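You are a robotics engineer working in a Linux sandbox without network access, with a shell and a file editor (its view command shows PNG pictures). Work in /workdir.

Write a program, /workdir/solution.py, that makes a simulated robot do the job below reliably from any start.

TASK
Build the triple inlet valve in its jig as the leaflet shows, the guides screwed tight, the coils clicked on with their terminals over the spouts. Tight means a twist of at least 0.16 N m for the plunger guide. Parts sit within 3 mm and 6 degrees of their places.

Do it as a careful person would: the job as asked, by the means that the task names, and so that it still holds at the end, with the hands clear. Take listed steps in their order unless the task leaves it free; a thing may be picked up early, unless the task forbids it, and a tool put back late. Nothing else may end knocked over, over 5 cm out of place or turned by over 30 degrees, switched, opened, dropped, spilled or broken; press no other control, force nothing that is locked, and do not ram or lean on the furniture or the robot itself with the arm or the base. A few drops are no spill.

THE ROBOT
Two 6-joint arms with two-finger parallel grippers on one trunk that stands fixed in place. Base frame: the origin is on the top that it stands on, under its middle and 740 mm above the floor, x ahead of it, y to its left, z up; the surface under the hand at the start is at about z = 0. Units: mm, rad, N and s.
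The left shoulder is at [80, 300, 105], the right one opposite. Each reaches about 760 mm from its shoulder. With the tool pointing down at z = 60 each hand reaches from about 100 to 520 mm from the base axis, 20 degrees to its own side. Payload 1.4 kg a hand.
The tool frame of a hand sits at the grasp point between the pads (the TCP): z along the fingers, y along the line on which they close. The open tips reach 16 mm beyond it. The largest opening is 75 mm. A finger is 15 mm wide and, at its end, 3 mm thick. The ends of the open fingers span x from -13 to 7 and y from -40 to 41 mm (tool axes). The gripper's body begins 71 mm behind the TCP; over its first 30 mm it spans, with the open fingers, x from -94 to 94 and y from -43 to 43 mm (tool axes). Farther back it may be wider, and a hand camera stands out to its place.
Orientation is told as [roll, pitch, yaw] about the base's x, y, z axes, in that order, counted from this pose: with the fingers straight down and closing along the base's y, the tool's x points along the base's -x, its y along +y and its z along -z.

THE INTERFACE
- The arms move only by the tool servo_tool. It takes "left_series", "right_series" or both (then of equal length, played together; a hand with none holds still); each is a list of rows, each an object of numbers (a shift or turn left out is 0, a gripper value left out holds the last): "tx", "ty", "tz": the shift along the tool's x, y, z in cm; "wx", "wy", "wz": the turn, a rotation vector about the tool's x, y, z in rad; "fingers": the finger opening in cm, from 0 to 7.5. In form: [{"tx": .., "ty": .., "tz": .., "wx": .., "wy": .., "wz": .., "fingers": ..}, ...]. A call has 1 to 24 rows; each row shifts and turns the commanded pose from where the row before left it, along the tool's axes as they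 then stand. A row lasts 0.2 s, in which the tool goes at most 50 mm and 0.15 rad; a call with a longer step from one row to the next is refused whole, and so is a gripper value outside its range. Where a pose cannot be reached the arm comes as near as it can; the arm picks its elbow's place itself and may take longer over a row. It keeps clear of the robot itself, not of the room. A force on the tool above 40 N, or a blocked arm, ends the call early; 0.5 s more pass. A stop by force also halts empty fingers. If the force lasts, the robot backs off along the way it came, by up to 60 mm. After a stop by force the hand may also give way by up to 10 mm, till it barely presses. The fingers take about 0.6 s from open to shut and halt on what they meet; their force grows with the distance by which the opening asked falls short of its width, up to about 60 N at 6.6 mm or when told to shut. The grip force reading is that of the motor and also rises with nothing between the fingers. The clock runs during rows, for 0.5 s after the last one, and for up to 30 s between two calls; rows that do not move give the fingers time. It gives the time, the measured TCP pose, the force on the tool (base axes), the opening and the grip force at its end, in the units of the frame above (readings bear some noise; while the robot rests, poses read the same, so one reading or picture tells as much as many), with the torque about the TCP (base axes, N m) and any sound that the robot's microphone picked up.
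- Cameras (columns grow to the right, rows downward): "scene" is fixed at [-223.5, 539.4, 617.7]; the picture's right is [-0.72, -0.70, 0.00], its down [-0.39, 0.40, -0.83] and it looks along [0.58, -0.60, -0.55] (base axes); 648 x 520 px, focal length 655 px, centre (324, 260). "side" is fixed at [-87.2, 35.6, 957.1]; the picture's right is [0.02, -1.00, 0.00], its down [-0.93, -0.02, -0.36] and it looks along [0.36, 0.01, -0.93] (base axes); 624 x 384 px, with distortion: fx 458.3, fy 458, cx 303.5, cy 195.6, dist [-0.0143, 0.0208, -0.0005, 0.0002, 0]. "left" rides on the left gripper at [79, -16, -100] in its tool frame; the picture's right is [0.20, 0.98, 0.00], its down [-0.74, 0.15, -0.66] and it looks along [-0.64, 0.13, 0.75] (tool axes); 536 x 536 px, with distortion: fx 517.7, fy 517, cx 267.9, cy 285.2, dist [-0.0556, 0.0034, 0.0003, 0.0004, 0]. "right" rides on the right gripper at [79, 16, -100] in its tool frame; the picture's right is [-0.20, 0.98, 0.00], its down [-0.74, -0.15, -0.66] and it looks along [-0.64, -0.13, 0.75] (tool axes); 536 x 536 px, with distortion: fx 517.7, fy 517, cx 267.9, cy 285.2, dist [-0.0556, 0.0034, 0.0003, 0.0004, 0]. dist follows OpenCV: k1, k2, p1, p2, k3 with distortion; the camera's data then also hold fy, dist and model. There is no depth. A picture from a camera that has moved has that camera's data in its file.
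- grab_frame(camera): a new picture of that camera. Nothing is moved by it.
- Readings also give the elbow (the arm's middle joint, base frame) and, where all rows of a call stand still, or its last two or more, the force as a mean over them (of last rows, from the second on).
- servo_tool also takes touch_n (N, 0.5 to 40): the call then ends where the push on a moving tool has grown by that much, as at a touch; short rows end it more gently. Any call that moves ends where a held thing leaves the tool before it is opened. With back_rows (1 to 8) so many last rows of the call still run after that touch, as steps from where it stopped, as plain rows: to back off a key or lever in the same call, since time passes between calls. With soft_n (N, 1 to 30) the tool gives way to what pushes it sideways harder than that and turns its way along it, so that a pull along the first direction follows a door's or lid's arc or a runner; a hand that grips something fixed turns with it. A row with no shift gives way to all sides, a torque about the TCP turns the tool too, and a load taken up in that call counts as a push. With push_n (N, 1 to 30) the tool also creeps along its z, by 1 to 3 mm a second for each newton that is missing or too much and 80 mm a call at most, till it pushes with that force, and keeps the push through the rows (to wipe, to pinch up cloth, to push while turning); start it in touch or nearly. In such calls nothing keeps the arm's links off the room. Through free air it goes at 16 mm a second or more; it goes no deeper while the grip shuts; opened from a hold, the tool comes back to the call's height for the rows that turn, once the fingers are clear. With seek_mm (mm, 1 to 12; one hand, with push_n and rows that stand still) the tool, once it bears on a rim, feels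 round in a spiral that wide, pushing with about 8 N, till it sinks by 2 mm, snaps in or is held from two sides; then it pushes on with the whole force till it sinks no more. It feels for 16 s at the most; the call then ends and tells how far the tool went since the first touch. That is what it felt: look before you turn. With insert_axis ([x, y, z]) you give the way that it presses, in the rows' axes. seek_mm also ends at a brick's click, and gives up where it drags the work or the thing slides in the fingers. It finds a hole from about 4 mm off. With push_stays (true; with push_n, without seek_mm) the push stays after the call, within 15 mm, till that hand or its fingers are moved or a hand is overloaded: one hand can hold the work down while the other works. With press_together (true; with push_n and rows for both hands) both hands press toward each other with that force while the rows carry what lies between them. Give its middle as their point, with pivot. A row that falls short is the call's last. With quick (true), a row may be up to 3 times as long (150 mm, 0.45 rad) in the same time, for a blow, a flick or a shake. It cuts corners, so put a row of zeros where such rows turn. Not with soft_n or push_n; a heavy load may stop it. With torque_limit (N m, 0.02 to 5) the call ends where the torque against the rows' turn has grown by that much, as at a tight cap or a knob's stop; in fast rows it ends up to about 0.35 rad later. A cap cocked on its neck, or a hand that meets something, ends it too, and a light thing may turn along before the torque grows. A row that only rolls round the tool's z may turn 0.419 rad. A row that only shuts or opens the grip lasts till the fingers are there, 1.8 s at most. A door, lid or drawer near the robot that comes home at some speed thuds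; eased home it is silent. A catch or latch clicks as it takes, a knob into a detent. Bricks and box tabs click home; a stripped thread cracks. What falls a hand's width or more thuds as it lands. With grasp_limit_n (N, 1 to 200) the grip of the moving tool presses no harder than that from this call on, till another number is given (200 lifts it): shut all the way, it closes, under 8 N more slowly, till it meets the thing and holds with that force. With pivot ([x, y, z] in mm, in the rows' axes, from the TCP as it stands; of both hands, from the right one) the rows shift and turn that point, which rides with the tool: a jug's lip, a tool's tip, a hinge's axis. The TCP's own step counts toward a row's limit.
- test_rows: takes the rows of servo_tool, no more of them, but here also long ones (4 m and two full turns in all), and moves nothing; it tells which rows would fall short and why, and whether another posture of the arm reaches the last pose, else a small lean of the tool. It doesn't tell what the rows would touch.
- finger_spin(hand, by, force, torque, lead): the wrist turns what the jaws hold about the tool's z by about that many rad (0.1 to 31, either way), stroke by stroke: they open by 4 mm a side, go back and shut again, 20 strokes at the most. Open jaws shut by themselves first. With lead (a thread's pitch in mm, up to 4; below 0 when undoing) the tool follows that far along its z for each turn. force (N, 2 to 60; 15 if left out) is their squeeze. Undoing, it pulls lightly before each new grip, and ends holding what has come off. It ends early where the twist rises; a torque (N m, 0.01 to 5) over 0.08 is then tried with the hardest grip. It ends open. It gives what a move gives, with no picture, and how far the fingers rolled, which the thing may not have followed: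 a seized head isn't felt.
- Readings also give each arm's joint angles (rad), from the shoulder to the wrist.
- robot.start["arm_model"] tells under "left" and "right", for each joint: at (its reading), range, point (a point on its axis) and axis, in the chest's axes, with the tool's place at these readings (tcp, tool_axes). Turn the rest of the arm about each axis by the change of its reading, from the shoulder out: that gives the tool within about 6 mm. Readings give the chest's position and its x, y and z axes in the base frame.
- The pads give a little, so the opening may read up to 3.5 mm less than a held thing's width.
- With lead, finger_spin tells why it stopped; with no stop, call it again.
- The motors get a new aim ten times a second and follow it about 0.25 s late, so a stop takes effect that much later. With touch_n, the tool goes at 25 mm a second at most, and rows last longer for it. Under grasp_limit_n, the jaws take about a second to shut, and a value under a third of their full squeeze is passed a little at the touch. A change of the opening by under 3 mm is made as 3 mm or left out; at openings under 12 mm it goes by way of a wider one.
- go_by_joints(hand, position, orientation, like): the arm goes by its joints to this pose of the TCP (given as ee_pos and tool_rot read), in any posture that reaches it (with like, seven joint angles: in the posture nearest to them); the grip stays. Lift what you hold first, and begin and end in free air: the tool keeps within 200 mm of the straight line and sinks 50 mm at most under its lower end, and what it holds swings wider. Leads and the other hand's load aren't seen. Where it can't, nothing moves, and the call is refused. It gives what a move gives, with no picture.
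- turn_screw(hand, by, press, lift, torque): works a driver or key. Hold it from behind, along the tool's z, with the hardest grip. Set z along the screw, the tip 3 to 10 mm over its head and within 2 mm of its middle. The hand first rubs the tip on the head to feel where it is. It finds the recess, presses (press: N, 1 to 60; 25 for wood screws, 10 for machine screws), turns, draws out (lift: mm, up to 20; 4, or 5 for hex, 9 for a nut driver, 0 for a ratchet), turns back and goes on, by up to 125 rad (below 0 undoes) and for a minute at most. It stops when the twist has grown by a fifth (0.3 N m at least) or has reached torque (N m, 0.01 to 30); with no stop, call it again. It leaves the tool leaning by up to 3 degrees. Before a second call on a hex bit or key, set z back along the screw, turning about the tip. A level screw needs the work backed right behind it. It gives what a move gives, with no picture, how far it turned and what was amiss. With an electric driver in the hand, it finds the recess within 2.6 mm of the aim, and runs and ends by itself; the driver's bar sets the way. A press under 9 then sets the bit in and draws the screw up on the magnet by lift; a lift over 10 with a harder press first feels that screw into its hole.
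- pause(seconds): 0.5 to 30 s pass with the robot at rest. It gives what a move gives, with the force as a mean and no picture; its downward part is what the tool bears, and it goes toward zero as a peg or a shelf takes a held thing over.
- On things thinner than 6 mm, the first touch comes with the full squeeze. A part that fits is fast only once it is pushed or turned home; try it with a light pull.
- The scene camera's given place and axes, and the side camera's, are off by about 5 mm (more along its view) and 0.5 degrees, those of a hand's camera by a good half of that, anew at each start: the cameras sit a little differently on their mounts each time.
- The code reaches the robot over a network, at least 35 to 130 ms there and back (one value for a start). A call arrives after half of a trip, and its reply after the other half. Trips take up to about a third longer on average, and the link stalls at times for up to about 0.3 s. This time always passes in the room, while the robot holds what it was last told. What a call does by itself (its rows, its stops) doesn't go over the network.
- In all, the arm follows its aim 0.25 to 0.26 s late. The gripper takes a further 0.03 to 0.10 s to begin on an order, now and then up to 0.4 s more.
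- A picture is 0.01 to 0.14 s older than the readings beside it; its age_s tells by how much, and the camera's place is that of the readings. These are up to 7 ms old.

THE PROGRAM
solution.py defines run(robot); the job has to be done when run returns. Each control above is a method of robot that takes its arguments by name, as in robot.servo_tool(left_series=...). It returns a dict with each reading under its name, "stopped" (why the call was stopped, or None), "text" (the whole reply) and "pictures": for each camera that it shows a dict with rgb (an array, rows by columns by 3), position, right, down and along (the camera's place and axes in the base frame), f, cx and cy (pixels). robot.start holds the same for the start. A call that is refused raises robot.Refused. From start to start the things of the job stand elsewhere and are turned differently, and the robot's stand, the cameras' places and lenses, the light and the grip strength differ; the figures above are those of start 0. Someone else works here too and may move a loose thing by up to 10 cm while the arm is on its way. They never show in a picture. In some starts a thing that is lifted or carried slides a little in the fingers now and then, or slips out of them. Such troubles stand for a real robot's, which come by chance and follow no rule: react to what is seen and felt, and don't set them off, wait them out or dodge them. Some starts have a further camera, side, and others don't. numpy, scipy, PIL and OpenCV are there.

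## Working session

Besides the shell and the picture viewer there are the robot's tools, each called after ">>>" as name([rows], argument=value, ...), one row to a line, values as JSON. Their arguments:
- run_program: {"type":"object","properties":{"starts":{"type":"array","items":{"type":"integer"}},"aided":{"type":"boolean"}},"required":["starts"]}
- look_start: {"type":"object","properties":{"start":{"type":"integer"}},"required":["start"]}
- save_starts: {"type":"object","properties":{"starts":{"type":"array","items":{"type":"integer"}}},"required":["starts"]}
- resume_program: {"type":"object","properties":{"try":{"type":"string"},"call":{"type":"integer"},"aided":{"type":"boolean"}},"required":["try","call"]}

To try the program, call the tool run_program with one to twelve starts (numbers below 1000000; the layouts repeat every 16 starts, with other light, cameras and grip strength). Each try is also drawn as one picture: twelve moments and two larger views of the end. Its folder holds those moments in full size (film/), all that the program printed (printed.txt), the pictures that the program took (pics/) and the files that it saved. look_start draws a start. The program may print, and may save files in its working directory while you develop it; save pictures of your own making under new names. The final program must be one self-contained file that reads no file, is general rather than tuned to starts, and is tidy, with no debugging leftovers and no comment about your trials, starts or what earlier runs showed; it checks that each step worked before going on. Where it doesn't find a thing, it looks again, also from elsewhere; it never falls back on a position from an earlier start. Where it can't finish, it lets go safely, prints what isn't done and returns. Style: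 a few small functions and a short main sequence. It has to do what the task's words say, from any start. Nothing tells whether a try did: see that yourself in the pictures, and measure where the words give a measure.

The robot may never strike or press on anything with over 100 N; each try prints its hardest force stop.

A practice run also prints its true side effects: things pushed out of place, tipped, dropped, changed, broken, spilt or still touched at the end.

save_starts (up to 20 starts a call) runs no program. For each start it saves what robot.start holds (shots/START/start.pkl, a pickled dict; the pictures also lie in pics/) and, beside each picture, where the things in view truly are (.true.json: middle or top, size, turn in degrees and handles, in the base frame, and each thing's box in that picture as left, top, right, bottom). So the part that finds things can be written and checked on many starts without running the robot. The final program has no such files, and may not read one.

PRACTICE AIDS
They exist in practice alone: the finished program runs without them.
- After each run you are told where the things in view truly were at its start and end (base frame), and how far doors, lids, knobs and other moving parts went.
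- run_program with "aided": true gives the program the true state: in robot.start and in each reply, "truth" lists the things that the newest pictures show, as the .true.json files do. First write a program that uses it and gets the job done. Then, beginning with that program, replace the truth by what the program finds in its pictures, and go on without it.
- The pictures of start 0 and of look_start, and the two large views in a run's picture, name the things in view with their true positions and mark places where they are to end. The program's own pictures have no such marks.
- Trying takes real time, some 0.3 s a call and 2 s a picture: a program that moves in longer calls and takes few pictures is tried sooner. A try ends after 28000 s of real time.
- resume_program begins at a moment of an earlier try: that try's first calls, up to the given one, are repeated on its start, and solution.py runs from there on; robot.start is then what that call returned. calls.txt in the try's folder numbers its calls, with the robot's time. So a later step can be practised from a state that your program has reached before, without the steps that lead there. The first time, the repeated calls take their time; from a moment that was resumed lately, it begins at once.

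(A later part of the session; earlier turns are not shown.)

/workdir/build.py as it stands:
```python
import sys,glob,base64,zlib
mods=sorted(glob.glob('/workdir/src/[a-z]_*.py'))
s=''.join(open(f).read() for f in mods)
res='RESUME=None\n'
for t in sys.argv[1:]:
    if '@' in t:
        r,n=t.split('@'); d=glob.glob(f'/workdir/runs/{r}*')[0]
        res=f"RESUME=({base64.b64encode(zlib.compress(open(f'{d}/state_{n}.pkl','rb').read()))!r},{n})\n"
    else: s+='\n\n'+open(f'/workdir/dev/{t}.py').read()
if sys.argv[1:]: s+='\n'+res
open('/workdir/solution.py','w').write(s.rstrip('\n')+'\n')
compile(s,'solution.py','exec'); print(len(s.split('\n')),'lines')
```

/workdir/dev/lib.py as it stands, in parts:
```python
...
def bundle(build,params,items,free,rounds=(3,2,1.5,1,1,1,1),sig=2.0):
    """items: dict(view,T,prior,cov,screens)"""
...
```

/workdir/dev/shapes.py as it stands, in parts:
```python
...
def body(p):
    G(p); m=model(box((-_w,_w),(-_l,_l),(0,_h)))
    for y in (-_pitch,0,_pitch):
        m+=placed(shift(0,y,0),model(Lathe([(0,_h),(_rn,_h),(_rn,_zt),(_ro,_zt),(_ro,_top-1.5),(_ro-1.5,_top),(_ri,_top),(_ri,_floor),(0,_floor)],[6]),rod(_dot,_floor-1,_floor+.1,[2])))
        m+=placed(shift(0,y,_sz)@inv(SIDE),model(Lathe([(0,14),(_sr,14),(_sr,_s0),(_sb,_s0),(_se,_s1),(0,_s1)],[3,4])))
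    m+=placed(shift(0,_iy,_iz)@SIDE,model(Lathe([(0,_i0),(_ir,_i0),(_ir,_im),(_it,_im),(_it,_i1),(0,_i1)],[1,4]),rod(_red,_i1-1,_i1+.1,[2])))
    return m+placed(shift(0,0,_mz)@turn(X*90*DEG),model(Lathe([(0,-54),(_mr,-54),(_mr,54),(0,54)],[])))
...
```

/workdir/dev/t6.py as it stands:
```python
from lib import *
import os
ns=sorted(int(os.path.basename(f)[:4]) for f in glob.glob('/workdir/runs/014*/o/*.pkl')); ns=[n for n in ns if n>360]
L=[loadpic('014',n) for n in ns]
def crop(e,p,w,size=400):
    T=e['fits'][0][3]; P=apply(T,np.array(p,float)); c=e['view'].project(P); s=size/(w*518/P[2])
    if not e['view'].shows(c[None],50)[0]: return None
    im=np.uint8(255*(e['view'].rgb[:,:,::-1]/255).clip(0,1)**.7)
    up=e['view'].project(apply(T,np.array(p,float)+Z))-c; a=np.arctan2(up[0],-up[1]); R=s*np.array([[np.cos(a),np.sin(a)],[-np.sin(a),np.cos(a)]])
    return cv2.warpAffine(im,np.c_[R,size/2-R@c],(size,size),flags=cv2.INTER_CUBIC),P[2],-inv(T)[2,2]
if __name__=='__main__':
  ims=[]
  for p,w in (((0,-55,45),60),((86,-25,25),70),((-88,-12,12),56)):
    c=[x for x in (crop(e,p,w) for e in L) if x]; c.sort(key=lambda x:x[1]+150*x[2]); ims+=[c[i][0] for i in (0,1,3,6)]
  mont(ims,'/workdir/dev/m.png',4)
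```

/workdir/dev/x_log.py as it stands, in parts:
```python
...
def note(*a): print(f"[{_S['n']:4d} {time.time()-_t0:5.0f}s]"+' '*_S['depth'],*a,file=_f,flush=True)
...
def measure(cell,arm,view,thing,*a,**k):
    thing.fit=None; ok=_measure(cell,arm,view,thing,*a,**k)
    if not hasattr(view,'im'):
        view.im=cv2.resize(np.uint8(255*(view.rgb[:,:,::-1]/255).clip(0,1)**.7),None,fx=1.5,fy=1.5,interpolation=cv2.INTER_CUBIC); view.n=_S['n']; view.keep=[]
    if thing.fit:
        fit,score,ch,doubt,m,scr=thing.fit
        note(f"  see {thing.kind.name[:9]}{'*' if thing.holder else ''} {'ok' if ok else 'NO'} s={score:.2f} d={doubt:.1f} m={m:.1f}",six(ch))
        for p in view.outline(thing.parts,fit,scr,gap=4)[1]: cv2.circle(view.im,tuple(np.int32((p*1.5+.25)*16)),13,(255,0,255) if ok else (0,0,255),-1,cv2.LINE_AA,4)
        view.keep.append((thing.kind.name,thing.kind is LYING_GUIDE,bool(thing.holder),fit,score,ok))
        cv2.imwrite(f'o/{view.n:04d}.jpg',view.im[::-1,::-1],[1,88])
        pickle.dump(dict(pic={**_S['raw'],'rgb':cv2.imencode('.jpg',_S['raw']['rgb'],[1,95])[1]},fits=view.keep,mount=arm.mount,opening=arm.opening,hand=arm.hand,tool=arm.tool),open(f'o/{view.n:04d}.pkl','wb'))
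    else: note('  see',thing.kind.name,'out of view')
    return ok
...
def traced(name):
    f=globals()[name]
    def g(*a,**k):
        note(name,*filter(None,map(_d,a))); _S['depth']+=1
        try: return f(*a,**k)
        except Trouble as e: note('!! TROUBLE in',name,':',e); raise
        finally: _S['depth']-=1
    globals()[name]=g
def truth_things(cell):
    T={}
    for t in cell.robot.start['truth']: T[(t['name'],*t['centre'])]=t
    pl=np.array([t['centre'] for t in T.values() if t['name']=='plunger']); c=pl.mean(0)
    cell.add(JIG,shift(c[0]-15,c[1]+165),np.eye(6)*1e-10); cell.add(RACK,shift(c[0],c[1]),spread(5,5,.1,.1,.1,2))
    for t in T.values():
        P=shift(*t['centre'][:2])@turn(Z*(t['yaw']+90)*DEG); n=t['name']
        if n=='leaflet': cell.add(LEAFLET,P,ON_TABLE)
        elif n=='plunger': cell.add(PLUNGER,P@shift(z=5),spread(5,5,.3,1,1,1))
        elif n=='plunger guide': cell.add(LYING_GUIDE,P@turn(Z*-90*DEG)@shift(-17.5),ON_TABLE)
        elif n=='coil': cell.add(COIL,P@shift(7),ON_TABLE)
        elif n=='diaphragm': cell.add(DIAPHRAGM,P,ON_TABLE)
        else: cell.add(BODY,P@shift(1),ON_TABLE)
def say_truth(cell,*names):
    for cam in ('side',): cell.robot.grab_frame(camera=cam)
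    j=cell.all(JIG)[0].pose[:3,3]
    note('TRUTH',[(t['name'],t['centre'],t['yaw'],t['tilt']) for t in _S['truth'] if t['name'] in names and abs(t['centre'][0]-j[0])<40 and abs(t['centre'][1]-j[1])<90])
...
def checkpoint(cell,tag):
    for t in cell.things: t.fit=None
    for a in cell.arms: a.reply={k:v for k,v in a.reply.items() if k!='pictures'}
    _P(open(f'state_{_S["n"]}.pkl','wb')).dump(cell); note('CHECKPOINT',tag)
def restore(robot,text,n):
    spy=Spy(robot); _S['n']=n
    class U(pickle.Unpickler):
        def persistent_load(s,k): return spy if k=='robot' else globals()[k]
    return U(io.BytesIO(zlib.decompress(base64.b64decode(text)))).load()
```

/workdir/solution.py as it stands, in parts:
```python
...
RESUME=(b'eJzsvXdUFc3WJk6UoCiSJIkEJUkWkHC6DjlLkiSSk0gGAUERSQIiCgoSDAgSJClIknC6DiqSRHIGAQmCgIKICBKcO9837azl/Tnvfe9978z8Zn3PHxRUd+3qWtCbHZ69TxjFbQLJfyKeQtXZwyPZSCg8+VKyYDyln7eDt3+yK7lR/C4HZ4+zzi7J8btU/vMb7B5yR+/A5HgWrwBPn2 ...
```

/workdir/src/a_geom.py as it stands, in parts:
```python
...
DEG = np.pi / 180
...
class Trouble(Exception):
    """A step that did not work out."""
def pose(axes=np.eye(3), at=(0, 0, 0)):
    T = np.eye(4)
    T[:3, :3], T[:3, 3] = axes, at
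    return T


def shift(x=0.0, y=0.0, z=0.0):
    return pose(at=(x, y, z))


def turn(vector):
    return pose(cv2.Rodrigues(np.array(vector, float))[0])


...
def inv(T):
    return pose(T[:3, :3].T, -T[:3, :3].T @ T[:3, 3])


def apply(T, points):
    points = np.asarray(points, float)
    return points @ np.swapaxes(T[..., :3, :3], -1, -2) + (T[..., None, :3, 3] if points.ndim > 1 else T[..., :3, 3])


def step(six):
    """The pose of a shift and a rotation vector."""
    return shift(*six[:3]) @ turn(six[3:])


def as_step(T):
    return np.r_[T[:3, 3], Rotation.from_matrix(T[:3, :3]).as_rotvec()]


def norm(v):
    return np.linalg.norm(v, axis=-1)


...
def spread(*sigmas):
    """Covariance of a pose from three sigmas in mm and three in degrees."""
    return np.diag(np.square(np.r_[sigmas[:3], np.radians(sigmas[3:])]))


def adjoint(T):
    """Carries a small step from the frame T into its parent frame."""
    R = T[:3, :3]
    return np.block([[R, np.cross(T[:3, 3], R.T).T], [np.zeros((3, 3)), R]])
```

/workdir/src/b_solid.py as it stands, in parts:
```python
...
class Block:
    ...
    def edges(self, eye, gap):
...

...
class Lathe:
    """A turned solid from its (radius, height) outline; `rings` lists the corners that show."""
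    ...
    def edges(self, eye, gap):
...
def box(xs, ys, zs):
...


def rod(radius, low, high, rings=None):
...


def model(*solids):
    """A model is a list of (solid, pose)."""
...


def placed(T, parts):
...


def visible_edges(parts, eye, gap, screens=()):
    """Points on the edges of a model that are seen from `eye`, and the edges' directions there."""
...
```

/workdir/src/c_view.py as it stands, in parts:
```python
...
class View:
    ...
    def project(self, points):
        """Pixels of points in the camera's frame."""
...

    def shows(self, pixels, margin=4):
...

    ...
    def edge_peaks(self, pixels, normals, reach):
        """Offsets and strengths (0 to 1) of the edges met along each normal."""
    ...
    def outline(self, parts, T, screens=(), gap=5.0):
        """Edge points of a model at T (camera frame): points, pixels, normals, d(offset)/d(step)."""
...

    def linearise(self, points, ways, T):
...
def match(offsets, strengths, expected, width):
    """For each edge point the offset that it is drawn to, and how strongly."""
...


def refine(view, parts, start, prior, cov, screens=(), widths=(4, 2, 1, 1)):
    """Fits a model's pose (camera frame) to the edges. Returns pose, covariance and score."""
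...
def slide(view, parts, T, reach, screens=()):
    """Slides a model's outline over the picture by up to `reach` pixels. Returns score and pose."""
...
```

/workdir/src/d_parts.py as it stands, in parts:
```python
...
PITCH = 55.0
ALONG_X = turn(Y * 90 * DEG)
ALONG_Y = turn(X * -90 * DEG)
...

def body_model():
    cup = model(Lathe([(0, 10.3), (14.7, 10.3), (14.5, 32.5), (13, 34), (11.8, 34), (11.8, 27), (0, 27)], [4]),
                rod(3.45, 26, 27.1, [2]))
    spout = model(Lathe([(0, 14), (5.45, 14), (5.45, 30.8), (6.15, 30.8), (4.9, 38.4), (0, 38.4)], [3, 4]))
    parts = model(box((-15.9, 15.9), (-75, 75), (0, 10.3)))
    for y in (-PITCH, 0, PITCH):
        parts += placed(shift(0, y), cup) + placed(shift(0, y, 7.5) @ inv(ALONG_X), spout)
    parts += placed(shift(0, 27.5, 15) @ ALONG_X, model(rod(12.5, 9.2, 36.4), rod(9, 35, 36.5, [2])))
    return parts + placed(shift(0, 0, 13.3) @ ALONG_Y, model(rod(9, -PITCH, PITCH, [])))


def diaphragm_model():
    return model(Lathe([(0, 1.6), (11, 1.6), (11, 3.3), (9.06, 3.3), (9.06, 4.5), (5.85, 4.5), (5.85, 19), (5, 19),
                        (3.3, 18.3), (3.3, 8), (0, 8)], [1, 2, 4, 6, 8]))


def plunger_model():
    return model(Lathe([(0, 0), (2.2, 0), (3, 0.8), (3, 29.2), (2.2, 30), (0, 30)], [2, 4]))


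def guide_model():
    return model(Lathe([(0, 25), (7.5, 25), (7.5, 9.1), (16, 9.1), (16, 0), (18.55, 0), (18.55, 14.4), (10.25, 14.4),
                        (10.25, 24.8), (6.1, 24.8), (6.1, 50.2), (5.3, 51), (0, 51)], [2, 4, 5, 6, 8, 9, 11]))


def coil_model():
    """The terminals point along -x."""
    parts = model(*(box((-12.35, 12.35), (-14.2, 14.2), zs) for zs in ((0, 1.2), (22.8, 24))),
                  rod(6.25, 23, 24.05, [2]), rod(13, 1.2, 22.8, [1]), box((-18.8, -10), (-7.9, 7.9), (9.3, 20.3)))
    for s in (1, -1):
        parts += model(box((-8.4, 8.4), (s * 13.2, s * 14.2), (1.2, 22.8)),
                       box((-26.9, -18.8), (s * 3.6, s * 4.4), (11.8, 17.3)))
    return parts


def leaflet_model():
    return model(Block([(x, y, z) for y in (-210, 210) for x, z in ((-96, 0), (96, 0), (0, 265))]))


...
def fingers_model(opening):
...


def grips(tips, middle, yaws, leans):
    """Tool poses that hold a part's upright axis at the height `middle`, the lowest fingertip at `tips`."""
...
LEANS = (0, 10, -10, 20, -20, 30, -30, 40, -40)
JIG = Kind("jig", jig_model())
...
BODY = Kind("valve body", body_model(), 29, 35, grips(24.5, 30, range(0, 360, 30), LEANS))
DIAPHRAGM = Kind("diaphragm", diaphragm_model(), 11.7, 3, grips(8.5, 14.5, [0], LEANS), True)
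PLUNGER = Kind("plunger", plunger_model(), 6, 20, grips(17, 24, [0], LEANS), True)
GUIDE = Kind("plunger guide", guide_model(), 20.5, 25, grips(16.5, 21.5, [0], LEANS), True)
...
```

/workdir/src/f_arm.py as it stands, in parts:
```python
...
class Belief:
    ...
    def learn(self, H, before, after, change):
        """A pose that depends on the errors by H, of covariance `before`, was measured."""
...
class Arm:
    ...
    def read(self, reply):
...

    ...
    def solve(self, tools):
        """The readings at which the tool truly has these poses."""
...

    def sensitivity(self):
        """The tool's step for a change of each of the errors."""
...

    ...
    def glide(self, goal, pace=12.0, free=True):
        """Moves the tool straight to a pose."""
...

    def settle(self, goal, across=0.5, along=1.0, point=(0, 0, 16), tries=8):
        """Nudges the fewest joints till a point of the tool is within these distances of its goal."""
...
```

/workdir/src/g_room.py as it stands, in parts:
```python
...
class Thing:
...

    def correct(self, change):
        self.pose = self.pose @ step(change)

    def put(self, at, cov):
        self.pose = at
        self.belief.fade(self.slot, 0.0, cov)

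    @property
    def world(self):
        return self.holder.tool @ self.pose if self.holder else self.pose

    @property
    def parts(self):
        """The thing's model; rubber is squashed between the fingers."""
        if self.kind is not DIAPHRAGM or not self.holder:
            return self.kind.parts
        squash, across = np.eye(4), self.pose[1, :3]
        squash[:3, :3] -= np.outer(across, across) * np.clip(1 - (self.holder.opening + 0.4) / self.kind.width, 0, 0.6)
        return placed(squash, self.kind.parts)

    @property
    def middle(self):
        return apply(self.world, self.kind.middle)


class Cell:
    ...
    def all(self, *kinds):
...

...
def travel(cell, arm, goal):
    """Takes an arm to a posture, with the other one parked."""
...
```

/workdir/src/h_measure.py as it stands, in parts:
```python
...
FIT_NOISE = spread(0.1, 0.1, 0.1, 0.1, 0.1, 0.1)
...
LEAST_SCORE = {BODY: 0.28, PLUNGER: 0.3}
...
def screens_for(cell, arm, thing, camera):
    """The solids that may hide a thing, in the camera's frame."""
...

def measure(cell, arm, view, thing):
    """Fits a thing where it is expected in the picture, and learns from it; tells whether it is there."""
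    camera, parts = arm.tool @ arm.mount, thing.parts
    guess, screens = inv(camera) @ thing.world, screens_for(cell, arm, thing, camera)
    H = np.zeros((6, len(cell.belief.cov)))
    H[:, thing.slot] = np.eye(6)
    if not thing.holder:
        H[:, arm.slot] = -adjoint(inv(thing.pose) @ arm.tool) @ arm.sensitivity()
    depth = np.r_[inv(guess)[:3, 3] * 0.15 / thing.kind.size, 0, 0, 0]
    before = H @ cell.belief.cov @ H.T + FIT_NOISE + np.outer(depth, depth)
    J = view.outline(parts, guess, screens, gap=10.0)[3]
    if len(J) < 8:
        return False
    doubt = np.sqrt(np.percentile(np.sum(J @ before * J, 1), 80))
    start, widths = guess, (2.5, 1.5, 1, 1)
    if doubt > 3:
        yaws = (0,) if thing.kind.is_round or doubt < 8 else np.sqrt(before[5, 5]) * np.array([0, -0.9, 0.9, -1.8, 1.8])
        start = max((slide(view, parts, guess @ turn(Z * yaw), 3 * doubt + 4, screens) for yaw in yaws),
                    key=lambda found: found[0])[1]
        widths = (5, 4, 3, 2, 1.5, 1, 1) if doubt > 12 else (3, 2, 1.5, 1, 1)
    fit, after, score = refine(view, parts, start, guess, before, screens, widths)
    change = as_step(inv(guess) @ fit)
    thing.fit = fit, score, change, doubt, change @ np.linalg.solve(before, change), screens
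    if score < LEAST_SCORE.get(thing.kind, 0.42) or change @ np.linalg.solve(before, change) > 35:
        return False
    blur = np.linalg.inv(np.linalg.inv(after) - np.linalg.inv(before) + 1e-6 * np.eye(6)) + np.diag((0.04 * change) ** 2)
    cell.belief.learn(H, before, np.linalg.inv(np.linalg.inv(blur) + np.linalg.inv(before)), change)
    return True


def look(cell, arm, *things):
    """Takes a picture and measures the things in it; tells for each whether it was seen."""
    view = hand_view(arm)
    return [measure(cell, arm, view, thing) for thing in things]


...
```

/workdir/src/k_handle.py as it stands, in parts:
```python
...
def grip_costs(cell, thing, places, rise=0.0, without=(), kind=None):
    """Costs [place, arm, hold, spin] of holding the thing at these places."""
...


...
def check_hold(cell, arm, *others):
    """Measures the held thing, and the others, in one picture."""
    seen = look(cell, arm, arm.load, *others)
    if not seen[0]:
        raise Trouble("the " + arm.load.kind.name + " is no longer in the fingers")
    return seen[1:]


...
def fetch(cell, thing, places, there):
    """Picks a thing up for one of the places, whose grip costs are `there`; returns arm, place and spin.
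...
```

View /workdir/dev/m.png

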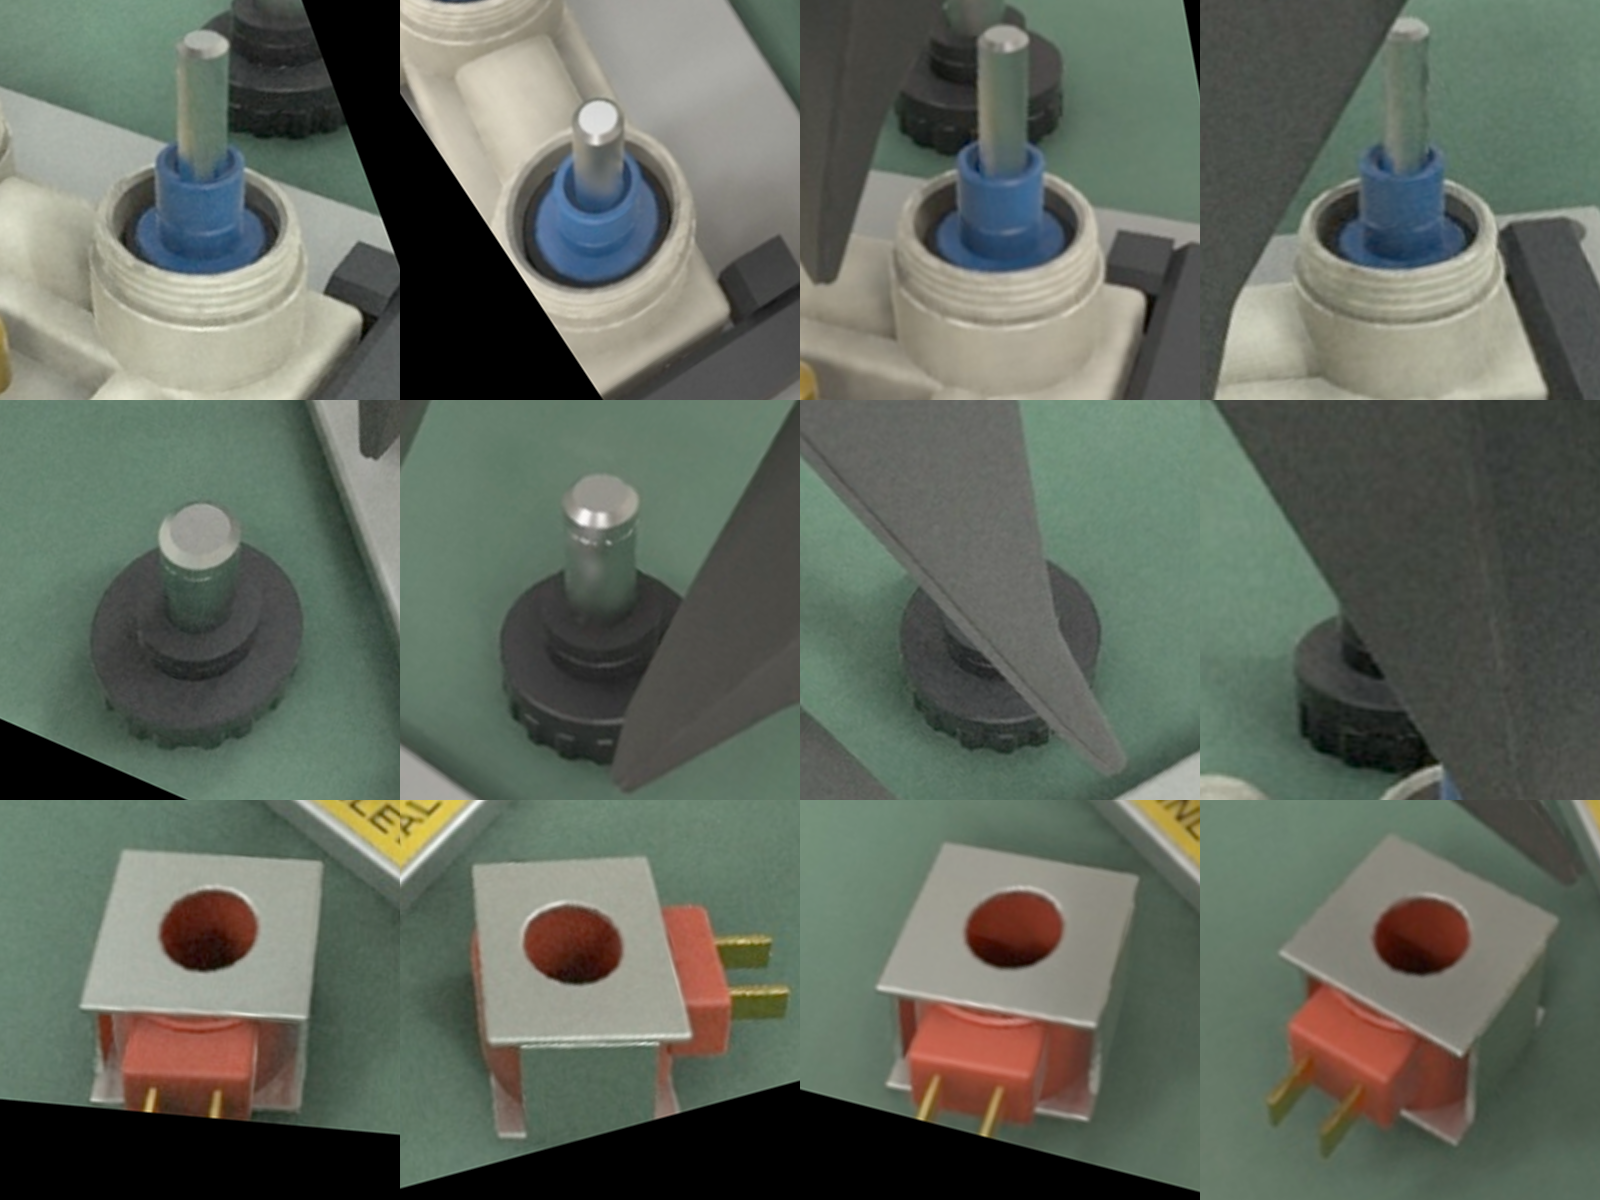

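```bash
cd /workdir && cat > dev/t7.py <<'E'
from t6 import *
from types import SimpleNamespace as NS
P0=dict(bx=-1.,by=0.7,ba=0.,w=15.9,l=75.,h=10.3,rc=14.8,zc=25.,rt=14.3,ztt=32.5,ro=13.2,ri=11.8,top=34.,sz=7.5,sr=5.45,s0=30.8,s1=38.4,sb=6.15,se=4.9,iz=15.,ir=12.5,i0=9.2,i1=36.4,mr=9.,mz=13.3,
 d0x=0.,d0y=-55.,d1x=-1.,d1y=1.,d2x=-1.,d2y=56.,df=9.06,dfh=4.5,db=5.85,dt=19.,dro=5.4,dri=4.3,dr=11.,dh=3.3,
 p0x=0.,p0y=-55.,p2x=-1.,p2y=56.,pr=3.,pt=30.,pc=2.2,pcz=29.2,
 gx=86.,gy=-25.,gr=18.55,gr0=18.3,gk=11.,gh=14.4,gn=10.25,gnh=24.8,gt=6.1,gcz=49.6,gc=4.6,gtop=51.,
 cx=-84.7,cy=-10.5,ca=40.,a=12.35,b=14.2,t=1.2,ch=24.,hole=6.25,cr=13.,k=18.8,kw=7.9,k0=9.3,k1=20.3,sw=8.4,ty=4.,t1=26.9,tz0=11.8,tz1=17.3)
def groups(p):
    p=NS(**p); G={}
    cup=model(Lathe([(0,p.h),(p.rc,p.h),(p.rc,p.zc),(p.rt,p.zc+.1),(p.rt,p.ztt),(p.ro,p.top),(p.ri,p.top),(p.ri,27),(0,27)],[2,5,6]))
    spout=model(Lathe([(0,14),(p.sr,14),(p.sr,p.s0),(p.sb,p.s0),(p.se,p.s1),(0,p.s1)],[3,4]))
    B=shift(p.bx,p.by,8)@turn(Z*p.ba*DEG)
    G['base']=placed(B,model(box((-p.w,p.w),(-p.l,p.l),(0,p.h))))
    G['cup']=[x for y in (-55,0,55) for x in placed(B@shift(0,y),cup)]
    G['spout']=[x for y in (-55,0,55) for x in placed(B@shift(0,y,p.sz)@inv(ALONG_X),spout)]
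    G['inlet']=placed(B@shift(0,27.5,p.iz)@ALONG_X,model(rod(p.ir,p.i0,p.i1)))
    G['red']=placed(B@shift(0,27.5,p.iz)@ALONG_X,model(rod(9,p.i1-1,p.i1+.1,[2])))
    G['mani']=placed(B@shift(0,0,p.mz)@ALONG_Y,model(rod(p.mr,-55,55,[])))
    dia=model(Lathe([(0,1.6),(p.dr,1.6),(p.dr,p.dh),(p.df,p.dh),(p.df,p.dfh),(p.db,p.dfh),(p.db,p.dt-.4),(p.dro,p.dt),(p.dri,p.dt),(3.4,p.dt-.9),(3.4,9),(0,9)],[2,4,5,7,8,9]))
    G['dia']=[x for a in ((p.d0x,p.d0y),(p.d1x,p.d1y),(p.d2x,p.d2y)) for x in placed(shift(*a,34.5),dia)]
    pl=model(Lathe([(0,0),(p.pr,0),(p.pr,p.pcz),(p.pc,p.pt),(0,p.pt)],[2,3]))
    G['pl']=[x for a in ((p.p0x,p.p0y),(p.p2x,p.p2y)) for x in placed(shift(*a,44),pl)]
    G['guide']=placed(shift(p.gx,p.gy),model(Lathe([(0,0),(p.gr0,0),(p.gr,p.gh),(p.gn,p.gh),(p.gn,p.gnh),(p.gt,p.gnh),(p.gt,p.gcz),(p.gc,p.gtop),(0,p.gtop)],[1,2,3,4,5,6,7])))
    C=shift(p.cx,p.cy)@turn(Z*p.ca*DEG)
    G['cbot']=placed(C,model(box((-p.a,p.a),(-p.b,p.b),(0,p.t))))
    G['ctop']=placed(C,model(box((-p.a,p.a),(-p.b,p.b),(p.ch-p.t,p.ch))))
    G['chole']=placed(C,model(rod(p.hole,p.ch-1,p.ch+.05,[2])))
    G['cspool']=placed(C,model(rod(p.cr,p.t,p.ch-p.t,[1])))
    G['cblock']=placed(C,model(box((-p.k,-10),(-p.kw,p.kw),(p.k0,p.k1))))
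    G['cside']=placed(C,model(*[box((-p.sw,p.sw),(s*(p.b-1),s*p.b),(p.t,p.ch-p.t)) for s in (1,-1)]))
    G['cterm']=placed(C,model(*[box((-p.t1,-p.k),(s*p.ty-.4,s*p.ty+.4),(p.tz0,p.tz1)) for s in (1,-1)]))
    return G
def build(p): return JIG.parts+[x for g in groups(p).values() for x in g]
def report(p,items):
    from collections import defaultdict
    R=defaultdict(list); G=groups(p); allp=build(p)
    for it in items:
        v,T=it['view'],it['T']; eye=inv(T)[:3,3]; gap=4*np.linalg.norm(eye)/518
        P,W,sh=visible_edges(allp,eye,gap,placed(inv(T),it['screens'])); lab=[]
        for name,g in [('jig',JIG.parts)]+list(G.items()):
            for s,at in g:
                for i,E in enumerate(s.edges(apply(inv(at),eye),gap)):
                    if name=='jig': k='jig'
                    elif isinstance(s,Lathe): k=f'{name} ring{s.rings[i]}' if i<len(s.rings) else f'{name} sil z{E[0][:,2].mean():.0f}'
                    else: k=f'{name} '+('vert' if abs(E[1][0,2])>.9 else f'z{E[0][0,2]:.0f}')
                    lab+=[k]*len(E[0])
        sh=sh[v.shows(v.project(apply(T,P[sh])))]; px,nr,J=v.linearise(P[sh],W[sh],T); o,s=v.edge_peaks(px,nr,4); t,w=match(o,s,np.zeros(len(px)),1.2)
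        for l,a,b,c in zip(np.array(lab)[sh],(s*np.exp(-.5*o**2)).max(1),t,w): R[l].append((a,b,c))
    print(' | '.join(f'{k} n{len(x)} s{np.mean(np.array(x)[:,0]):.2f} r{np.sqrt(np.average(np.array(x)[:,1]**2,weights=np.array(x)[:,2]+1e-9)):.1f}' for k,x in sorted(R.items())))
items=[dict(view=e['view'],T=e['fits'][0][3],prior=e['fits'][0][3],cov=spread(2,2,2,.5,.5,.5),screens=placed(inv(e['mount']),fingers_model(e['opening']-1)+fingers_model(e['opening']+3))) for e in L]
if __name__=='__main__':
    p=dict(P0); t=time.time()
    pos=[k for k in p if k[-1] in 'xy' and k!='ty' or k in('ba','ca')]
    bundle(build,p,items,pos,rounds=(3,2,1.5))
    bundle(build,p,items,list(p),rounds=(1.5,1,1,1),sig=1.0); print(time.time()-t)
    report(p,items); pickle.dump((p,[it['T'] for it in items]),open('/workdir/dev/joint.pkl','wb'))
E
timeout 570 python3 dev/t7.py
```

```text
score 0.582 bx=-0.86(0.02) by=0.73(0.03) ba=0.00(0.02) d0x=-0.53(0.04) d0y=-54.96(0.04) d1x=-1.43(0.04) d1y=1.03(0.04) d2x=-1.31(0.05) d2y=55.68(0.05) p0x=-0.59(0.06) p0y=-55.43(0.06) p2x=-1.46(0.08) p2y=55.51(0.07) gx=86.12(0.06) gy=-25.07(0.06) cx=-84.69(0.03) cy=-10.48(0.04) ca=40.13(0.08)
score 0.667 bx=-0.53(0.02) by=0.81(0.02) ba=-0.01(0.01) w=15.81(0.02) l=75.04(0.04) h=10.56(0.04) rc=14.90(0.02) zc=24.82(0.05) rt=14.41(0.03) ztt=32.50(1.00) ro=13.22(0.02) ri=11.86(0.01) top=32.97(0.03) sz=7.00(0.04) sr=5.33(0.02) s0=31.49(0.04) s1=39.11(0.03) sb=6.21(0.04) se=4.83(0.04) iz=13.31(0.09) ir=12.48(0.05) i0=9.50(0.07) i1=35.63(0.06) mr=8.99(0.03) mz=13.19(0.09) d0x=-0.41(0.03) d0y=-55.03(0.03) d1x=-1.30(0.03) d1y=1.16(0.03) d2x=-1.14(0.04) d2y=55.87(0.03) df=9.11(0.02) dfh=3.94(0.05) db=5.98(0.02) dt=18.68(0.04) dro=5.21(0.03) dri=4.76(0.02) dr=11.41(0.03) dh=2.81(0.09) p0x=-0.50(0.04) p0y=-55.47(0.04) p2x=-1.42(0.06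) p2y=55.58(0.05) pr=3.19(0.02) pt=30.12(0.08) pc=2.33(0.05) pcz=29.07(0.07) gx=86.26(0.05) gy=-25.01(0.04) gr=18.46(0.04) gr0=17.84(0.06) gk=11.00(1.00) gh=13.69(0.08) gn=10.26(0.05) gnh=24.06(0.10) gt=5.97(0.05) gcz=49.41(0.16) gc=4.41(0.10) gtop=51.21(0.17) cx=-84.69(0.02) cy=-10.44(0.03) ca=40.15(0.06) a=12.43(0.02) b=14.41(0.02) t=0.42(0.06) ch=23.55(0.06) hole=6.43(0.03) cr=13.14(0.05) k=18.90(0.04) kw=7.83(0.04) k0=9.36(0.22) k1=20.40(0.10) sw=8.46(0.04) ty=4.01(0.03) t1=27.08(0.06) tz0=11.84(0.16) tz1=17.52(0.11)
114.96932792663574
base vert n97 s0.46 r1.1 | base z0 n1533 s0.32 r1.0 | base z11 n3349 s0.70 r0.6 | cblock vert n221 s0.59 r0.8 | cblock z20 n467 s0.75 r0.5 | cblock z9 n145 s0.64 r0.6 | cbot vert n66 s0.37 r0.9 | cbot z0 n1217 s0.63 r0.6 | chole ring2 n642 s0.94 r0.3 | cside vert n1167 s0.59 r0.8 | cside z0 n302 s0.44 r0.7 | cside z23 n369 s0.79 r0.6 | cspool ring1 n225 s0.55 r0.8 | cspool sil z12 n142 s0.39 r0.9 | cterm vert n295 s0.62 r0.8 | cterm z12 n211 s0.71 r0.6 | cterm z18 n513 s0.69 r0.5 | ctop vert n110 s0.47 r1.0 | ctop z23 n1176 s0.87 r0.5 | ctop z24 n1713 s0.90 r0.4 | cup ring2 n2570 s0.55 r0.5 | cup ring5 n3472 s0.44 r0.9 | cup ring6 n3029 s0.91 r0.3 | cup sil z18 n980 s0.39 r0.8 | cup sil z29 n700 s0.61 r0.7 | dia ring2 n1336 s0.67 r0.7 | dia ring4 n1999 s0.85 r0.4 | dia ring5 n983 s0.67 r0.6 | dia ring7 n1287 s0.43 r0.9 | dia ring8 n1156 s0.71 r0.7 | dia ring9 n712 s0.56 r0.9 | dia sil z11 n1319 s0.57 r0.7 | dia sil z2 n77 s0.65 r0.8 | dia sil z3 n164 s0.90 r0.3 | guide ring1 n483 s0.69 r0.7 | guide ring2 n818 s0.78 r0.4 | guide ring3 n292 s0.63 r0.7 | guide ring4 n370 s0.67 r0.5 | guide ring5 n153 s0.39 r0.8 | guide ring6 n139 s0.85 r0.4 | guide ring7 n117 s0.69 r0.4 | guide sil z19 n166 s0.53 r0.7 | guide sil z37 n286 s0.64 r0.5 | guide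 sil z50 n11 s0.92 r0.2 | guide sil z7 n236 s0.69 r0.6 | inlet ring1 n505 s0.39 r0.9 | inlet ring2 n490 s0.67 r0.6 | inlet sil z23 n519 s0.38 r1.0 | jig n21723 s0.73 r0.6 | mani sil z-0 n256 s0.56 r0.5 | mani sil z0 n1021 s0.50 r0.6 | pl ring2 n365 s0.78 r0.5 | pl ring3 n288 s0.69 r0.5 | pl sil z15 n1170 s0.65 r0.6 | pl sil z30 n53 s0.82 r0.5 | red ring2 n42 s0.55 r1.0 | spout ring3 n1221 s0.62 r0.5 | spout ring4 n1451 s0.59 r0.8 | spout sil z23 n1545 s0.69 r0.4 | spout sil z35 n825 s0.67 r0.5
```

```bash
cd /workdir && python3 - <<'E'
p='src/d_parts.py'; s=open(p).read()
i=s.index("def body_model():"); j=s.index("def leaflet_model():")
s=s[:i]+'''def body_model():
    cup = model(Lathe([(0, 10.5), (14.9, 10.5), (14.9, 24.8), (14.4, 24.9), (14.4, 32.5), (13.2, 33), (11.86, 33),
                       (11.86, 26), (0, 26)], [2, 6]))
    spout = model(Lathe([(0, 14), (5.35, 14), (5.35, 31.5), (6.2, 31.5), (4.85, 39.1), (0, 39.1)], [3, 4]))
    parts = model(box((-15.8, 15.8), (-75, 75), (0, 10.5)))
    for y in (-PITCH, 0, PITCH):
        parts += placed(shift(0, y), cup) + placed(shift(0, y, 7) @ inv(ALONG_X), spout)
    parts += placed(shift(0, 27.5, 13.3) @ ALONG_X, model(rod(12.5, 9.5, 35.7, [2]), rod(9, 35, 35.8, [2])))
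    return parts + placed(shift(0, 0, 13.2) @ ALONG_Y, model(rod(9, -PITCH, PITCH, [])))


def diaphragm_model():
    return model(Lathe([(0, 1.6), (11.1, 1.6), (11.1, 3.3), (9.1, 3.3), (9.1, 4.45), (6, 4.45), (6, 18.8), (4.75, 19.2),
                        (3.4, 18.3), (3.4, 10), (0, 10)], [1, 2, 4, 5, 6, 7]))


def plunger_model():
    return model(Lathe([(0, 0), (2.3, 0), (3.15, 0.9), (3.15, 29.1), (2.3, 30.1), (0, 30.1)], [2, 3, 4]))


def guide_model():
    return model(Lathe([(0, 25), (7.5, 25), (7.5, 9.1), (16, 9.1), (16, 0), (17.9, 0), (18.5, 13.7), (10.25, 13.7),
                        (10.25, 24.1), (6, 24.1), (6, 49.4), (4.4, 51.1), (0, 51.1)], [2, 4, 5, 6, 7, 8, 10, 11]))


def coil_model():
    """The terminals point along -x."""
    parts = model(*(box((-12.4, 12.4), (-14.4, 14.4), zs) for zs in ((0, 0.6), (23.1, 23.6))),
                  rod(6.4, 23, 23.65, [2]), rod(13.1, 0.6, 23.1, [1]), box((-18.9, -10), (-7.8, 7.8), (9.3, 20.4)))
    for s in (1, -1):
        parts += model(box((-8.45, 8.45), (s * 13.4, s * 14.4), (0.6, 23.1)),
                       box((-27.1, -18.9), (s * 3.6, s * 4.4), (11.8, 17.5)))
    return parts


'''+s[j:]
s=s.replace("11.7, 3, grips(8.5, 14.5, [0], LEANS)","12, 3, grips(10.5, 15.5, [0], LEANS)")
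open(p,'w').write(s)

p='src/g_room.py'; s=open(p).read()
s=s.replace('''    @property
    def middle(self):''','''    @property
    def slack(self):
        """How far the thing is apt to stir between two pictures."""
        if self.holder:
            to_thing = adjoint(inv(self.pose) @ shift(z=10))
            return to_thing @ spread(0.15, 0.08, 0.25, 0.15, 0.5, 0.3) @ to_thing.T
        return spread(0.4, 0.4, 0.03, 0.05, 0.05, 0.3) * bool(self.kind.squeeze)

    @property
    def middle(self):''')
open(p,'w').write(s)

p='src/h_measure.py'; s=open(p).read()
i=s.index("def measure("); j=s.index("def look(")
s=s[:i]+'''def fit_model(view, thing, guess, cov, screens):
    """The best fit near a guess: score, change of pose and its covariance. None if the thing is out of view."""
    J = view.outline(thing.parts, guess, screens, gap=10.0)[3]
    if len(J) < 8:
        return None
    doubt = np.sqrt(np.percentile(np.sum(J @ cov * J, 1), 80))
    start, widths = guess, (2.5, 1.5, 1, 1)
    if doubt > 3:
        yaws = (0,) if thing.kind.is_round or doubt < 8 else np.sqrt(cov[5, 5]) * np.array([0, -0.9, 0.9, -1.8, 1.8])
        start = max((slide(view, thing.parts, guess @ turn(Z * yaw), 3 * doubt + 4, screens) for yaw in yaws),
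                    key=lambda found: found[0])[1]
        widths = (5, 4, 3, 2, 1.5, 1, 1) if doubt > 12 else (3, 2, 1.5, 1, 1)
    fit, after, score = refine(view, thing.parts, start, guess, cov, screens, widths)
    change = as_step(inv(guess) @ fit)
    return score * (change @ np.linalg.solve(cov, change) < 30), change, after


def measure(cell, arm, view, thing):
    """Fits a thing where it is expected in the picture, and learns from it.

    Tells whether it is there, or None if the picture cannot tell."""
    camera, belief = arm.tool @ arm.mount, cell.belief
    guess, screens = inv(camera) @ thing.world, screens_for(cell, arm, thing, camera)
    H = np.zeros((6, len(belief.cov)))
    H[:, thing.slot] = np.eye(6)
    if not thing.holder:
        H[:, arm.slot] = -adjoint(inv(thing.pose) @ arm.tool) @ arm.sensitivity()
    score = 0.0
    for stir, size_error in ((1, 0.3), (8, 0.12))[:1 + thing.slack.any()]:
        depth = np.r_[inv(guess)[:3, 3] * size_error / thing.kind.size, 0, 0, 0]
        cov = H @ belief.cov @ H.T + thing.slack * stir ** 2 + FIT_NOISE + np.outer(depth, depth)
        found = fit_model(view, thing, guess, cov, screens)
        if found is None:
            return None
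        if found[0] >= 1.15 * score:
            (score, change, after), before, slack = found, cov, thing.slack * stir ** 2
        if score > 0.62:
            break
    thing.fit = guess @ step(change), score, change, slack.max() > 2 * thing.slack.max(), 0, screens
    if score < LEAST_SCORE.get(thing.kind, 0.4):
        return False
    belief.cov[np.ix_(thing.slot, thing.slot)] += slack
    blur = np.linalg.inv(np.linalg.inv(after) - np.linalg.inv(before) + 1e-6 * np.eye(6)) + np.diag((0.04 * change) ** 2)
    belief.learn(H, before, np.linalg.inv(np.linalg.inv(blur) + np.linalg.inv(before)), change)
    return True


'''+s[j:]
open(p,'w').write(s)

p='src/k_handle.py'; s=open(p).read()
s=s.replace('''    if not seen[0]:
        raise Trouble("the " + arm.load.kind.name + " is no longer in the fingers")''','''    if seen[0] is False:
        raise Trouble("the " + arm.load.kind.name + " is no longer as it was gripped")''')
open(p,'w').write(s)

s=open('dev/x_log.py').read()
s=s.replace("d={doubt:.1f} m={m:.1f}\"","{'WIDE' if doubt else ''}\"").replace("shift(c[0]-15,","shift(c[0]-10,")
open('dev/x_log.py','w').write(s)
E
cat >> src/l_task.py <<'E'
SEATED = spread(0.8, 0.8, 0.15, 0.2, 0.2, 0.5)


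def offset_from(thing, seat):
    """How far a thing is beside its seat, and above it."""
    x, y, z = apply(inv(seat), thing.world[:3, 3])
    return np.hypot(x, y), z


def insert(cell, arm, seat, entry, supports, aim=0.4):
    """Lines the held thing up over its seat and lowers it from the height `entry`, where it meets the rim.

    `seat` is a function, for the seat moves with every new picture of its supports."""
    thing = arm.load

    def above(height):
        return shift(z=height) @ seat() @ inv(thing.pose)

    travel(cell, arm, arm.solve(above(entry + 14)))
    for _ in range(4):
        check_hold(cell, arm, *supports)
        arm.glide(above(entry + 4))
        for _ in range(4):
            check_hold(cell, arm, *supports)
            beside, height = offset_from(thing, seat())
            if beside < 1.25 * aim and abs(height - entry - 2.5) < 1.5:
                break
            arm.settle(above(entry + 2.5), aim, point=thing.pose[:3, 3])
        for height in (*np.arange(entry - 3, 0, -8), 0, -2.5, -5):
            arm.glide(above(height), 4, free=False)
            if not 1 < offset_from(thing, seat())[1] < height + 6.5:
                break
        check_hold(cell, arm, *supports)
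        beside, height = offset_from(thing, seat())
        if beside < 2 and height < 2:
            return
        arm.glide(shift(z=entry + 8 - height) @ arm.tool, 6)
    raise Trouble("the " + thing.kind.name + " does not go into its place")


E
cat > dev/x_m2.py <<'E'
_off=offset_from
def offset_from(thing,seat):
    r=_off(thing,seat); note('   offset',(thing.world-seat)[:3,3]); return r
traced('insert')
def put(cell,thing,seat,entry,supports):
    arm,_,spin=fetch(cell,thing,[seat()],grip_costs(cell,thing,[seat()],entry+14,supports))
    insert(cell,arm,lambda:seat()@spin,entry,supports); return arm,spin
def run(robot):
  try:
    cell=restore(robot,*RESUME); jig=cell.all(JIG)[0]; body=cell.all(BODY)[0]; ds=cell.all(DIAPHRAGM); ps=cell.all(PLUNGER)
    body.put(jig.pose@shift(-.5,.8,8),SEATED)
    for k,d in enumerate(ds): d.put(body.pose@shift(0,PITCH*(k-1),26),SEATED)
    for p,d in zip(ps,ds): p.put(d.pose@shift(z=10),SEATED)
    cell.things.remove(ps[1])
    g=cell.all(GUIDE)[2]
    arm,_=put(cell,g,lambda:body.pose@shift(0,-PITCH,31),36,[jig,body,ds[0],ps[0]])
    checkpoint(cell,'guide on'); say_truth(cell,'plunger guide','valve body')
  except Exception: note(traceback.format_exc())
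  checkpoint(cell,'end')
E
python3 build.py x_log x_m2 014@464
```

```text
1228 lines
```

>>> resume_program(try="014_start9", call=464, aided=true)

```text
start 9: the program ran to its end; ended at 893 s after 35 calls; force stops 0; side effects: wj guide2 is still touched; picture: runs/015_start9/film.png
truly, at the start (base frame, mm): valve body middle [456.0, 186.0, 17.0], turned -20.0 degrees; diaphragm middle [199.0, 27.0, 10.0], turned -116.0 degrees; plunger middle [275.0, -165.0, 20.0], turned -90.0 degrees; diaphragm middle [383.0, -58.0, 10.0], turned 122.0 degrees; plunger middle [315.0, -165.0, 20.0], turned -90.0 degrees; diaphragm middle [418.0, 9.0, 10.0], turned -103.0 degrees; plunger middle [355.0, -165.0, 20.0], turned -90.0 degrees; plunger guide middle [262.0, -380.0, 14.0], turned -96.0 degrees; coil middle [76.0, -64.0, 12.0], turned -6.0 degrees; plunger guide middle [439.0, -102.0, 14.0], turned -127.0 degrees; coil middle [179.0, -197.0, 12.0], turned 88.0 degrees; plunger guide middle [377.0, -281.0, 14.0], turned 129.0 degrees; coil middle [465.0, -164.0, 12.0], turned 1.0 degrees; leaflet middle [646.0, -111.0, 133.0], turned -97.0 degrees
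truly, at the end (base frame, mm): valve body middle [303.0, 1.0, 25.0], turned -90.0 degrees; diaphragm middle [304.0, 1.0, 44.0], turned -121.0 degrees; plunger middle [307.0, 32.0, 33.0], turned 131.0 degrees; diaphragm middle [304.0, 56.0, 44.0], turned -135.0 degrees; plunger middle [304.0, 56.0, 59.0], turned -30.0 degrees; plunger guide middle [275.0, 269.0, 26.0], turned -75.0 degrees; coil middle [76.0, -64.0, 12.0], turned -6.0 degrees; plunger guide middle [308.0, -410.0, 26.0], turned 95.0 degrees; coil middle [179.0, -197.0, 12.0], turned 88.0 degrees; plunger guide middle [305.0, -54.0, 66.0], turned -138.0 degrees; coil middle [215.0, -15.0, 12.0], turned -50.0 degrees; leaflet middle [646.0, -111.0, 133.0], turned -97.0 degrees
```

```bash
cd /workdir && cut -c1-200 runs/015_start9/log.txt
```

```text
[ 465   134s]   fingers 35.5 -> 34.8 0.0 crept [-1.45  1.59 -1.95]
[ 470   140s]   see plunger g ok s=0.60  (-2.3 -4.8 0.2 -0.1 0.0 -0.0)
[ 471   141s]   glide [386. -26.  74.] err (-1.9 2.2 -1.4 -0.0 0.1 0.1) F [3.1, 5.1, 1.7]
[ 472   141s]   see plunger g ok s=0.58  (-0.5 -1.0 0.7 -0.0 -0.0 -0.0)
[ 473   142s]   glide [386. -26.  33.] err (-0.1 1.0 1.9 0.1 -0.1 0.0) F [-0.1, -0.8, 0.8]
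[ 474   143s]   see plunger g ok s=0.58  (-0.3 -0.8 -0.0 -0.0 0.0 -0.0)
[ 478   145s]   settle (-0.4 1.4 1.9 0.2 -0.1 0.0) -> (0.1 0.6 0.5 -0.2 -0.3 0.4) 4
[ 479   146s]   fingers 0 -> 20.2 21.1 crept [ 0.03  0.18 -0.3 ]
[ 480   148s]   glide [386. -26.  88.] err (-0.1 0.8 -4.1 -0.1 0.2 -0.0) F [-2.9, -2.4, -2.4]
[ 481   149s]   see plunger g* ok s=0.59  (-0.0 0.1 0.8 0.2 -0.6 -0.1)
[ 481   149s] insert right 36
[ 484   153s]    see plunger g* ok s=0.59  (-0.3 0.1 0.5 -0.0 -0.1 0.0)
[ 484   153s]    see jig ok s=0.72  (-0.4 0.8 0.3 0.1 0.0 0.0)
[ 484   153s]    see valve bod ok s=0.65  (-0.2 1.0 0.1 0.1 -0.1 0.1)
[ 484   153s]    see diaphragm ok s=0.67  (-0.9 -0.5 1.4 0.1 -0.0 -0.0)
[ 484   153s]    see plunger ok s=0.73  (0.1 -0.3 0.1 0.0 0.0 0.0)
[ 485   155s]    glide [299. -54. 112.] err (1.5 0.4 0.7 0.3 -0.3 -0.1) F [0.3, -0.5, 1.2]
[ 486   155s]    see plunger g* ok s=0.62  (-0.4 0.1 0.4 -0.0 0.0 0.0)
[ 486   155s]    see jig ok s=0.73  (0.0 0.6 0.1 0.1 0.0 0.0)
[ 486   156s]    see valve bod ok s=0.67  (0.2 -0.2 -0.0 0.1 -0.1 -0.1)
[ 486   156s]    see diaphragm ok s=0.68  (-0.8 -0.8 1.8 0.1 -0.0 0.0)
[ 486   156s]    see plunger out of view
[ 486   156s]     offset [ 1.5   0.8  40.85]
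[ 488   157s]    settle (1.5 0.8 2.3 0.3 -0.3 -0.0) -> (0.1 0.1 -0.2 -0.1 0.3 -0.7) 2
[ 489   158s]    see plunger g* ok s=0.60  (-0.2 0.0 0.4 -0.0 -0.1 0.0)
[ 489   158s]    see jig ok s=0.73  (-0.0 0.6 0.3 0.1 0.0 -0.0)
[ 489   158s]    see valve bod ok s=0.64  (0.1 0.2 0.1 0.1 -0.1 -0.1)
[ 489   158s]    see diaphragm ok s=0.69  (-0.8 -0.4 1.6 0.1 -0.0 0.0)
[ 489   158s]    see plunger out of view
[ 489   158s]     offset [ 0.09 -0.02 38.43]
[ 490   160s]    glide [299. -54. 105.] err (1.0 0.2 1.7 0.0 0.0 -0.1) F [1.7, 1.3, 0.7]
[ 490   160s]     offset [ 1.03  0.24 34.75]
[ 491   161s]    glide [299. -54.  97.] err (0.5 -0.5 0.7 -0.0 0.1 -0.1) F [1.3, 0.6, 1.1]
[ 491   161s]     offset [ 0.42 -0.53 25.75]
[ 492   163s]    glide [299. -54.  89.] err (0.4 -0.4 1.2 0.0 0.0 -0.1) F [1.5, 0.7, 1.8]
[ 492   163s]     offset [ 0.36 -0.35 18.25]
[ 493   164s]    glide [299. -54.  81.] err (0.0 -0.9 0.1 0.0 0.0 -0.1) F [1.1, 0.3, 1.0]
[ 493   164s]     offset [ 0.03 -0.86  9.05]
[ 494   165s]    glide [299. -54.  73.] err (0.3 -0.7 1.1 0.2 -0.1 -0.1) F [0.5, -0.2, 2.2]
[ 494   165s]     offset [ 0.38 -0.57  2.08]
[ 495   167s]    glide [299. -54.  72.] err (0.2 -0.6 1.5 0.1 -0.1 -0.0) F [-0.7, -2.1, 0.2]
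[ 495   167s]     offset [ 0.23 -0.51  1.47]
[ 496   168s]    glide [299. -54.  69.] err (0.1 -0.5 3.8 0.1 -0.1 -0.0) F [1.7, 1.3, 5.8]
[ 496   168s]     offset [ 0.14 -0.41  1.26]
[ 497   170s]    glide [299. -54.  67.] err (0.1 -0.5 6.2 0.1 -0.1 -0.0) F [2.2, 2.0, 6.5]
[ 497   170s]     offset [ 0.14 -0.41  1.16]
[ 498   170s]    see plunger g* ok s=0.66  (-0.3 0.0 0.2 -0.0 0.1 0.0)
[ 498   170s]    see jig ok s=0.70  (-0.0 0.4 0.1 0.1 0.1 -0.0)
[ 498   171s]    see valve bod ok s=0.61  (0.0 -0.3 -0.0 -0.0 -0.0 -0.0)
[ 498   171s]    see diaphragm out of view
[ 498   171s]    see plunger out of view
[ 498   171s]     offset [ 0.06 -0.22  1.16]
[ 498   171s] CHECKPOINT guide on
[ 499   172s] TRUTH [('valve body', [303.0, 1.0, 25.0], -90.0, 0), ('plunger guide', [305.0, -54.0, 66.0], -138.0, 0)]
[ 499   172s] CHECKPOINT end
```

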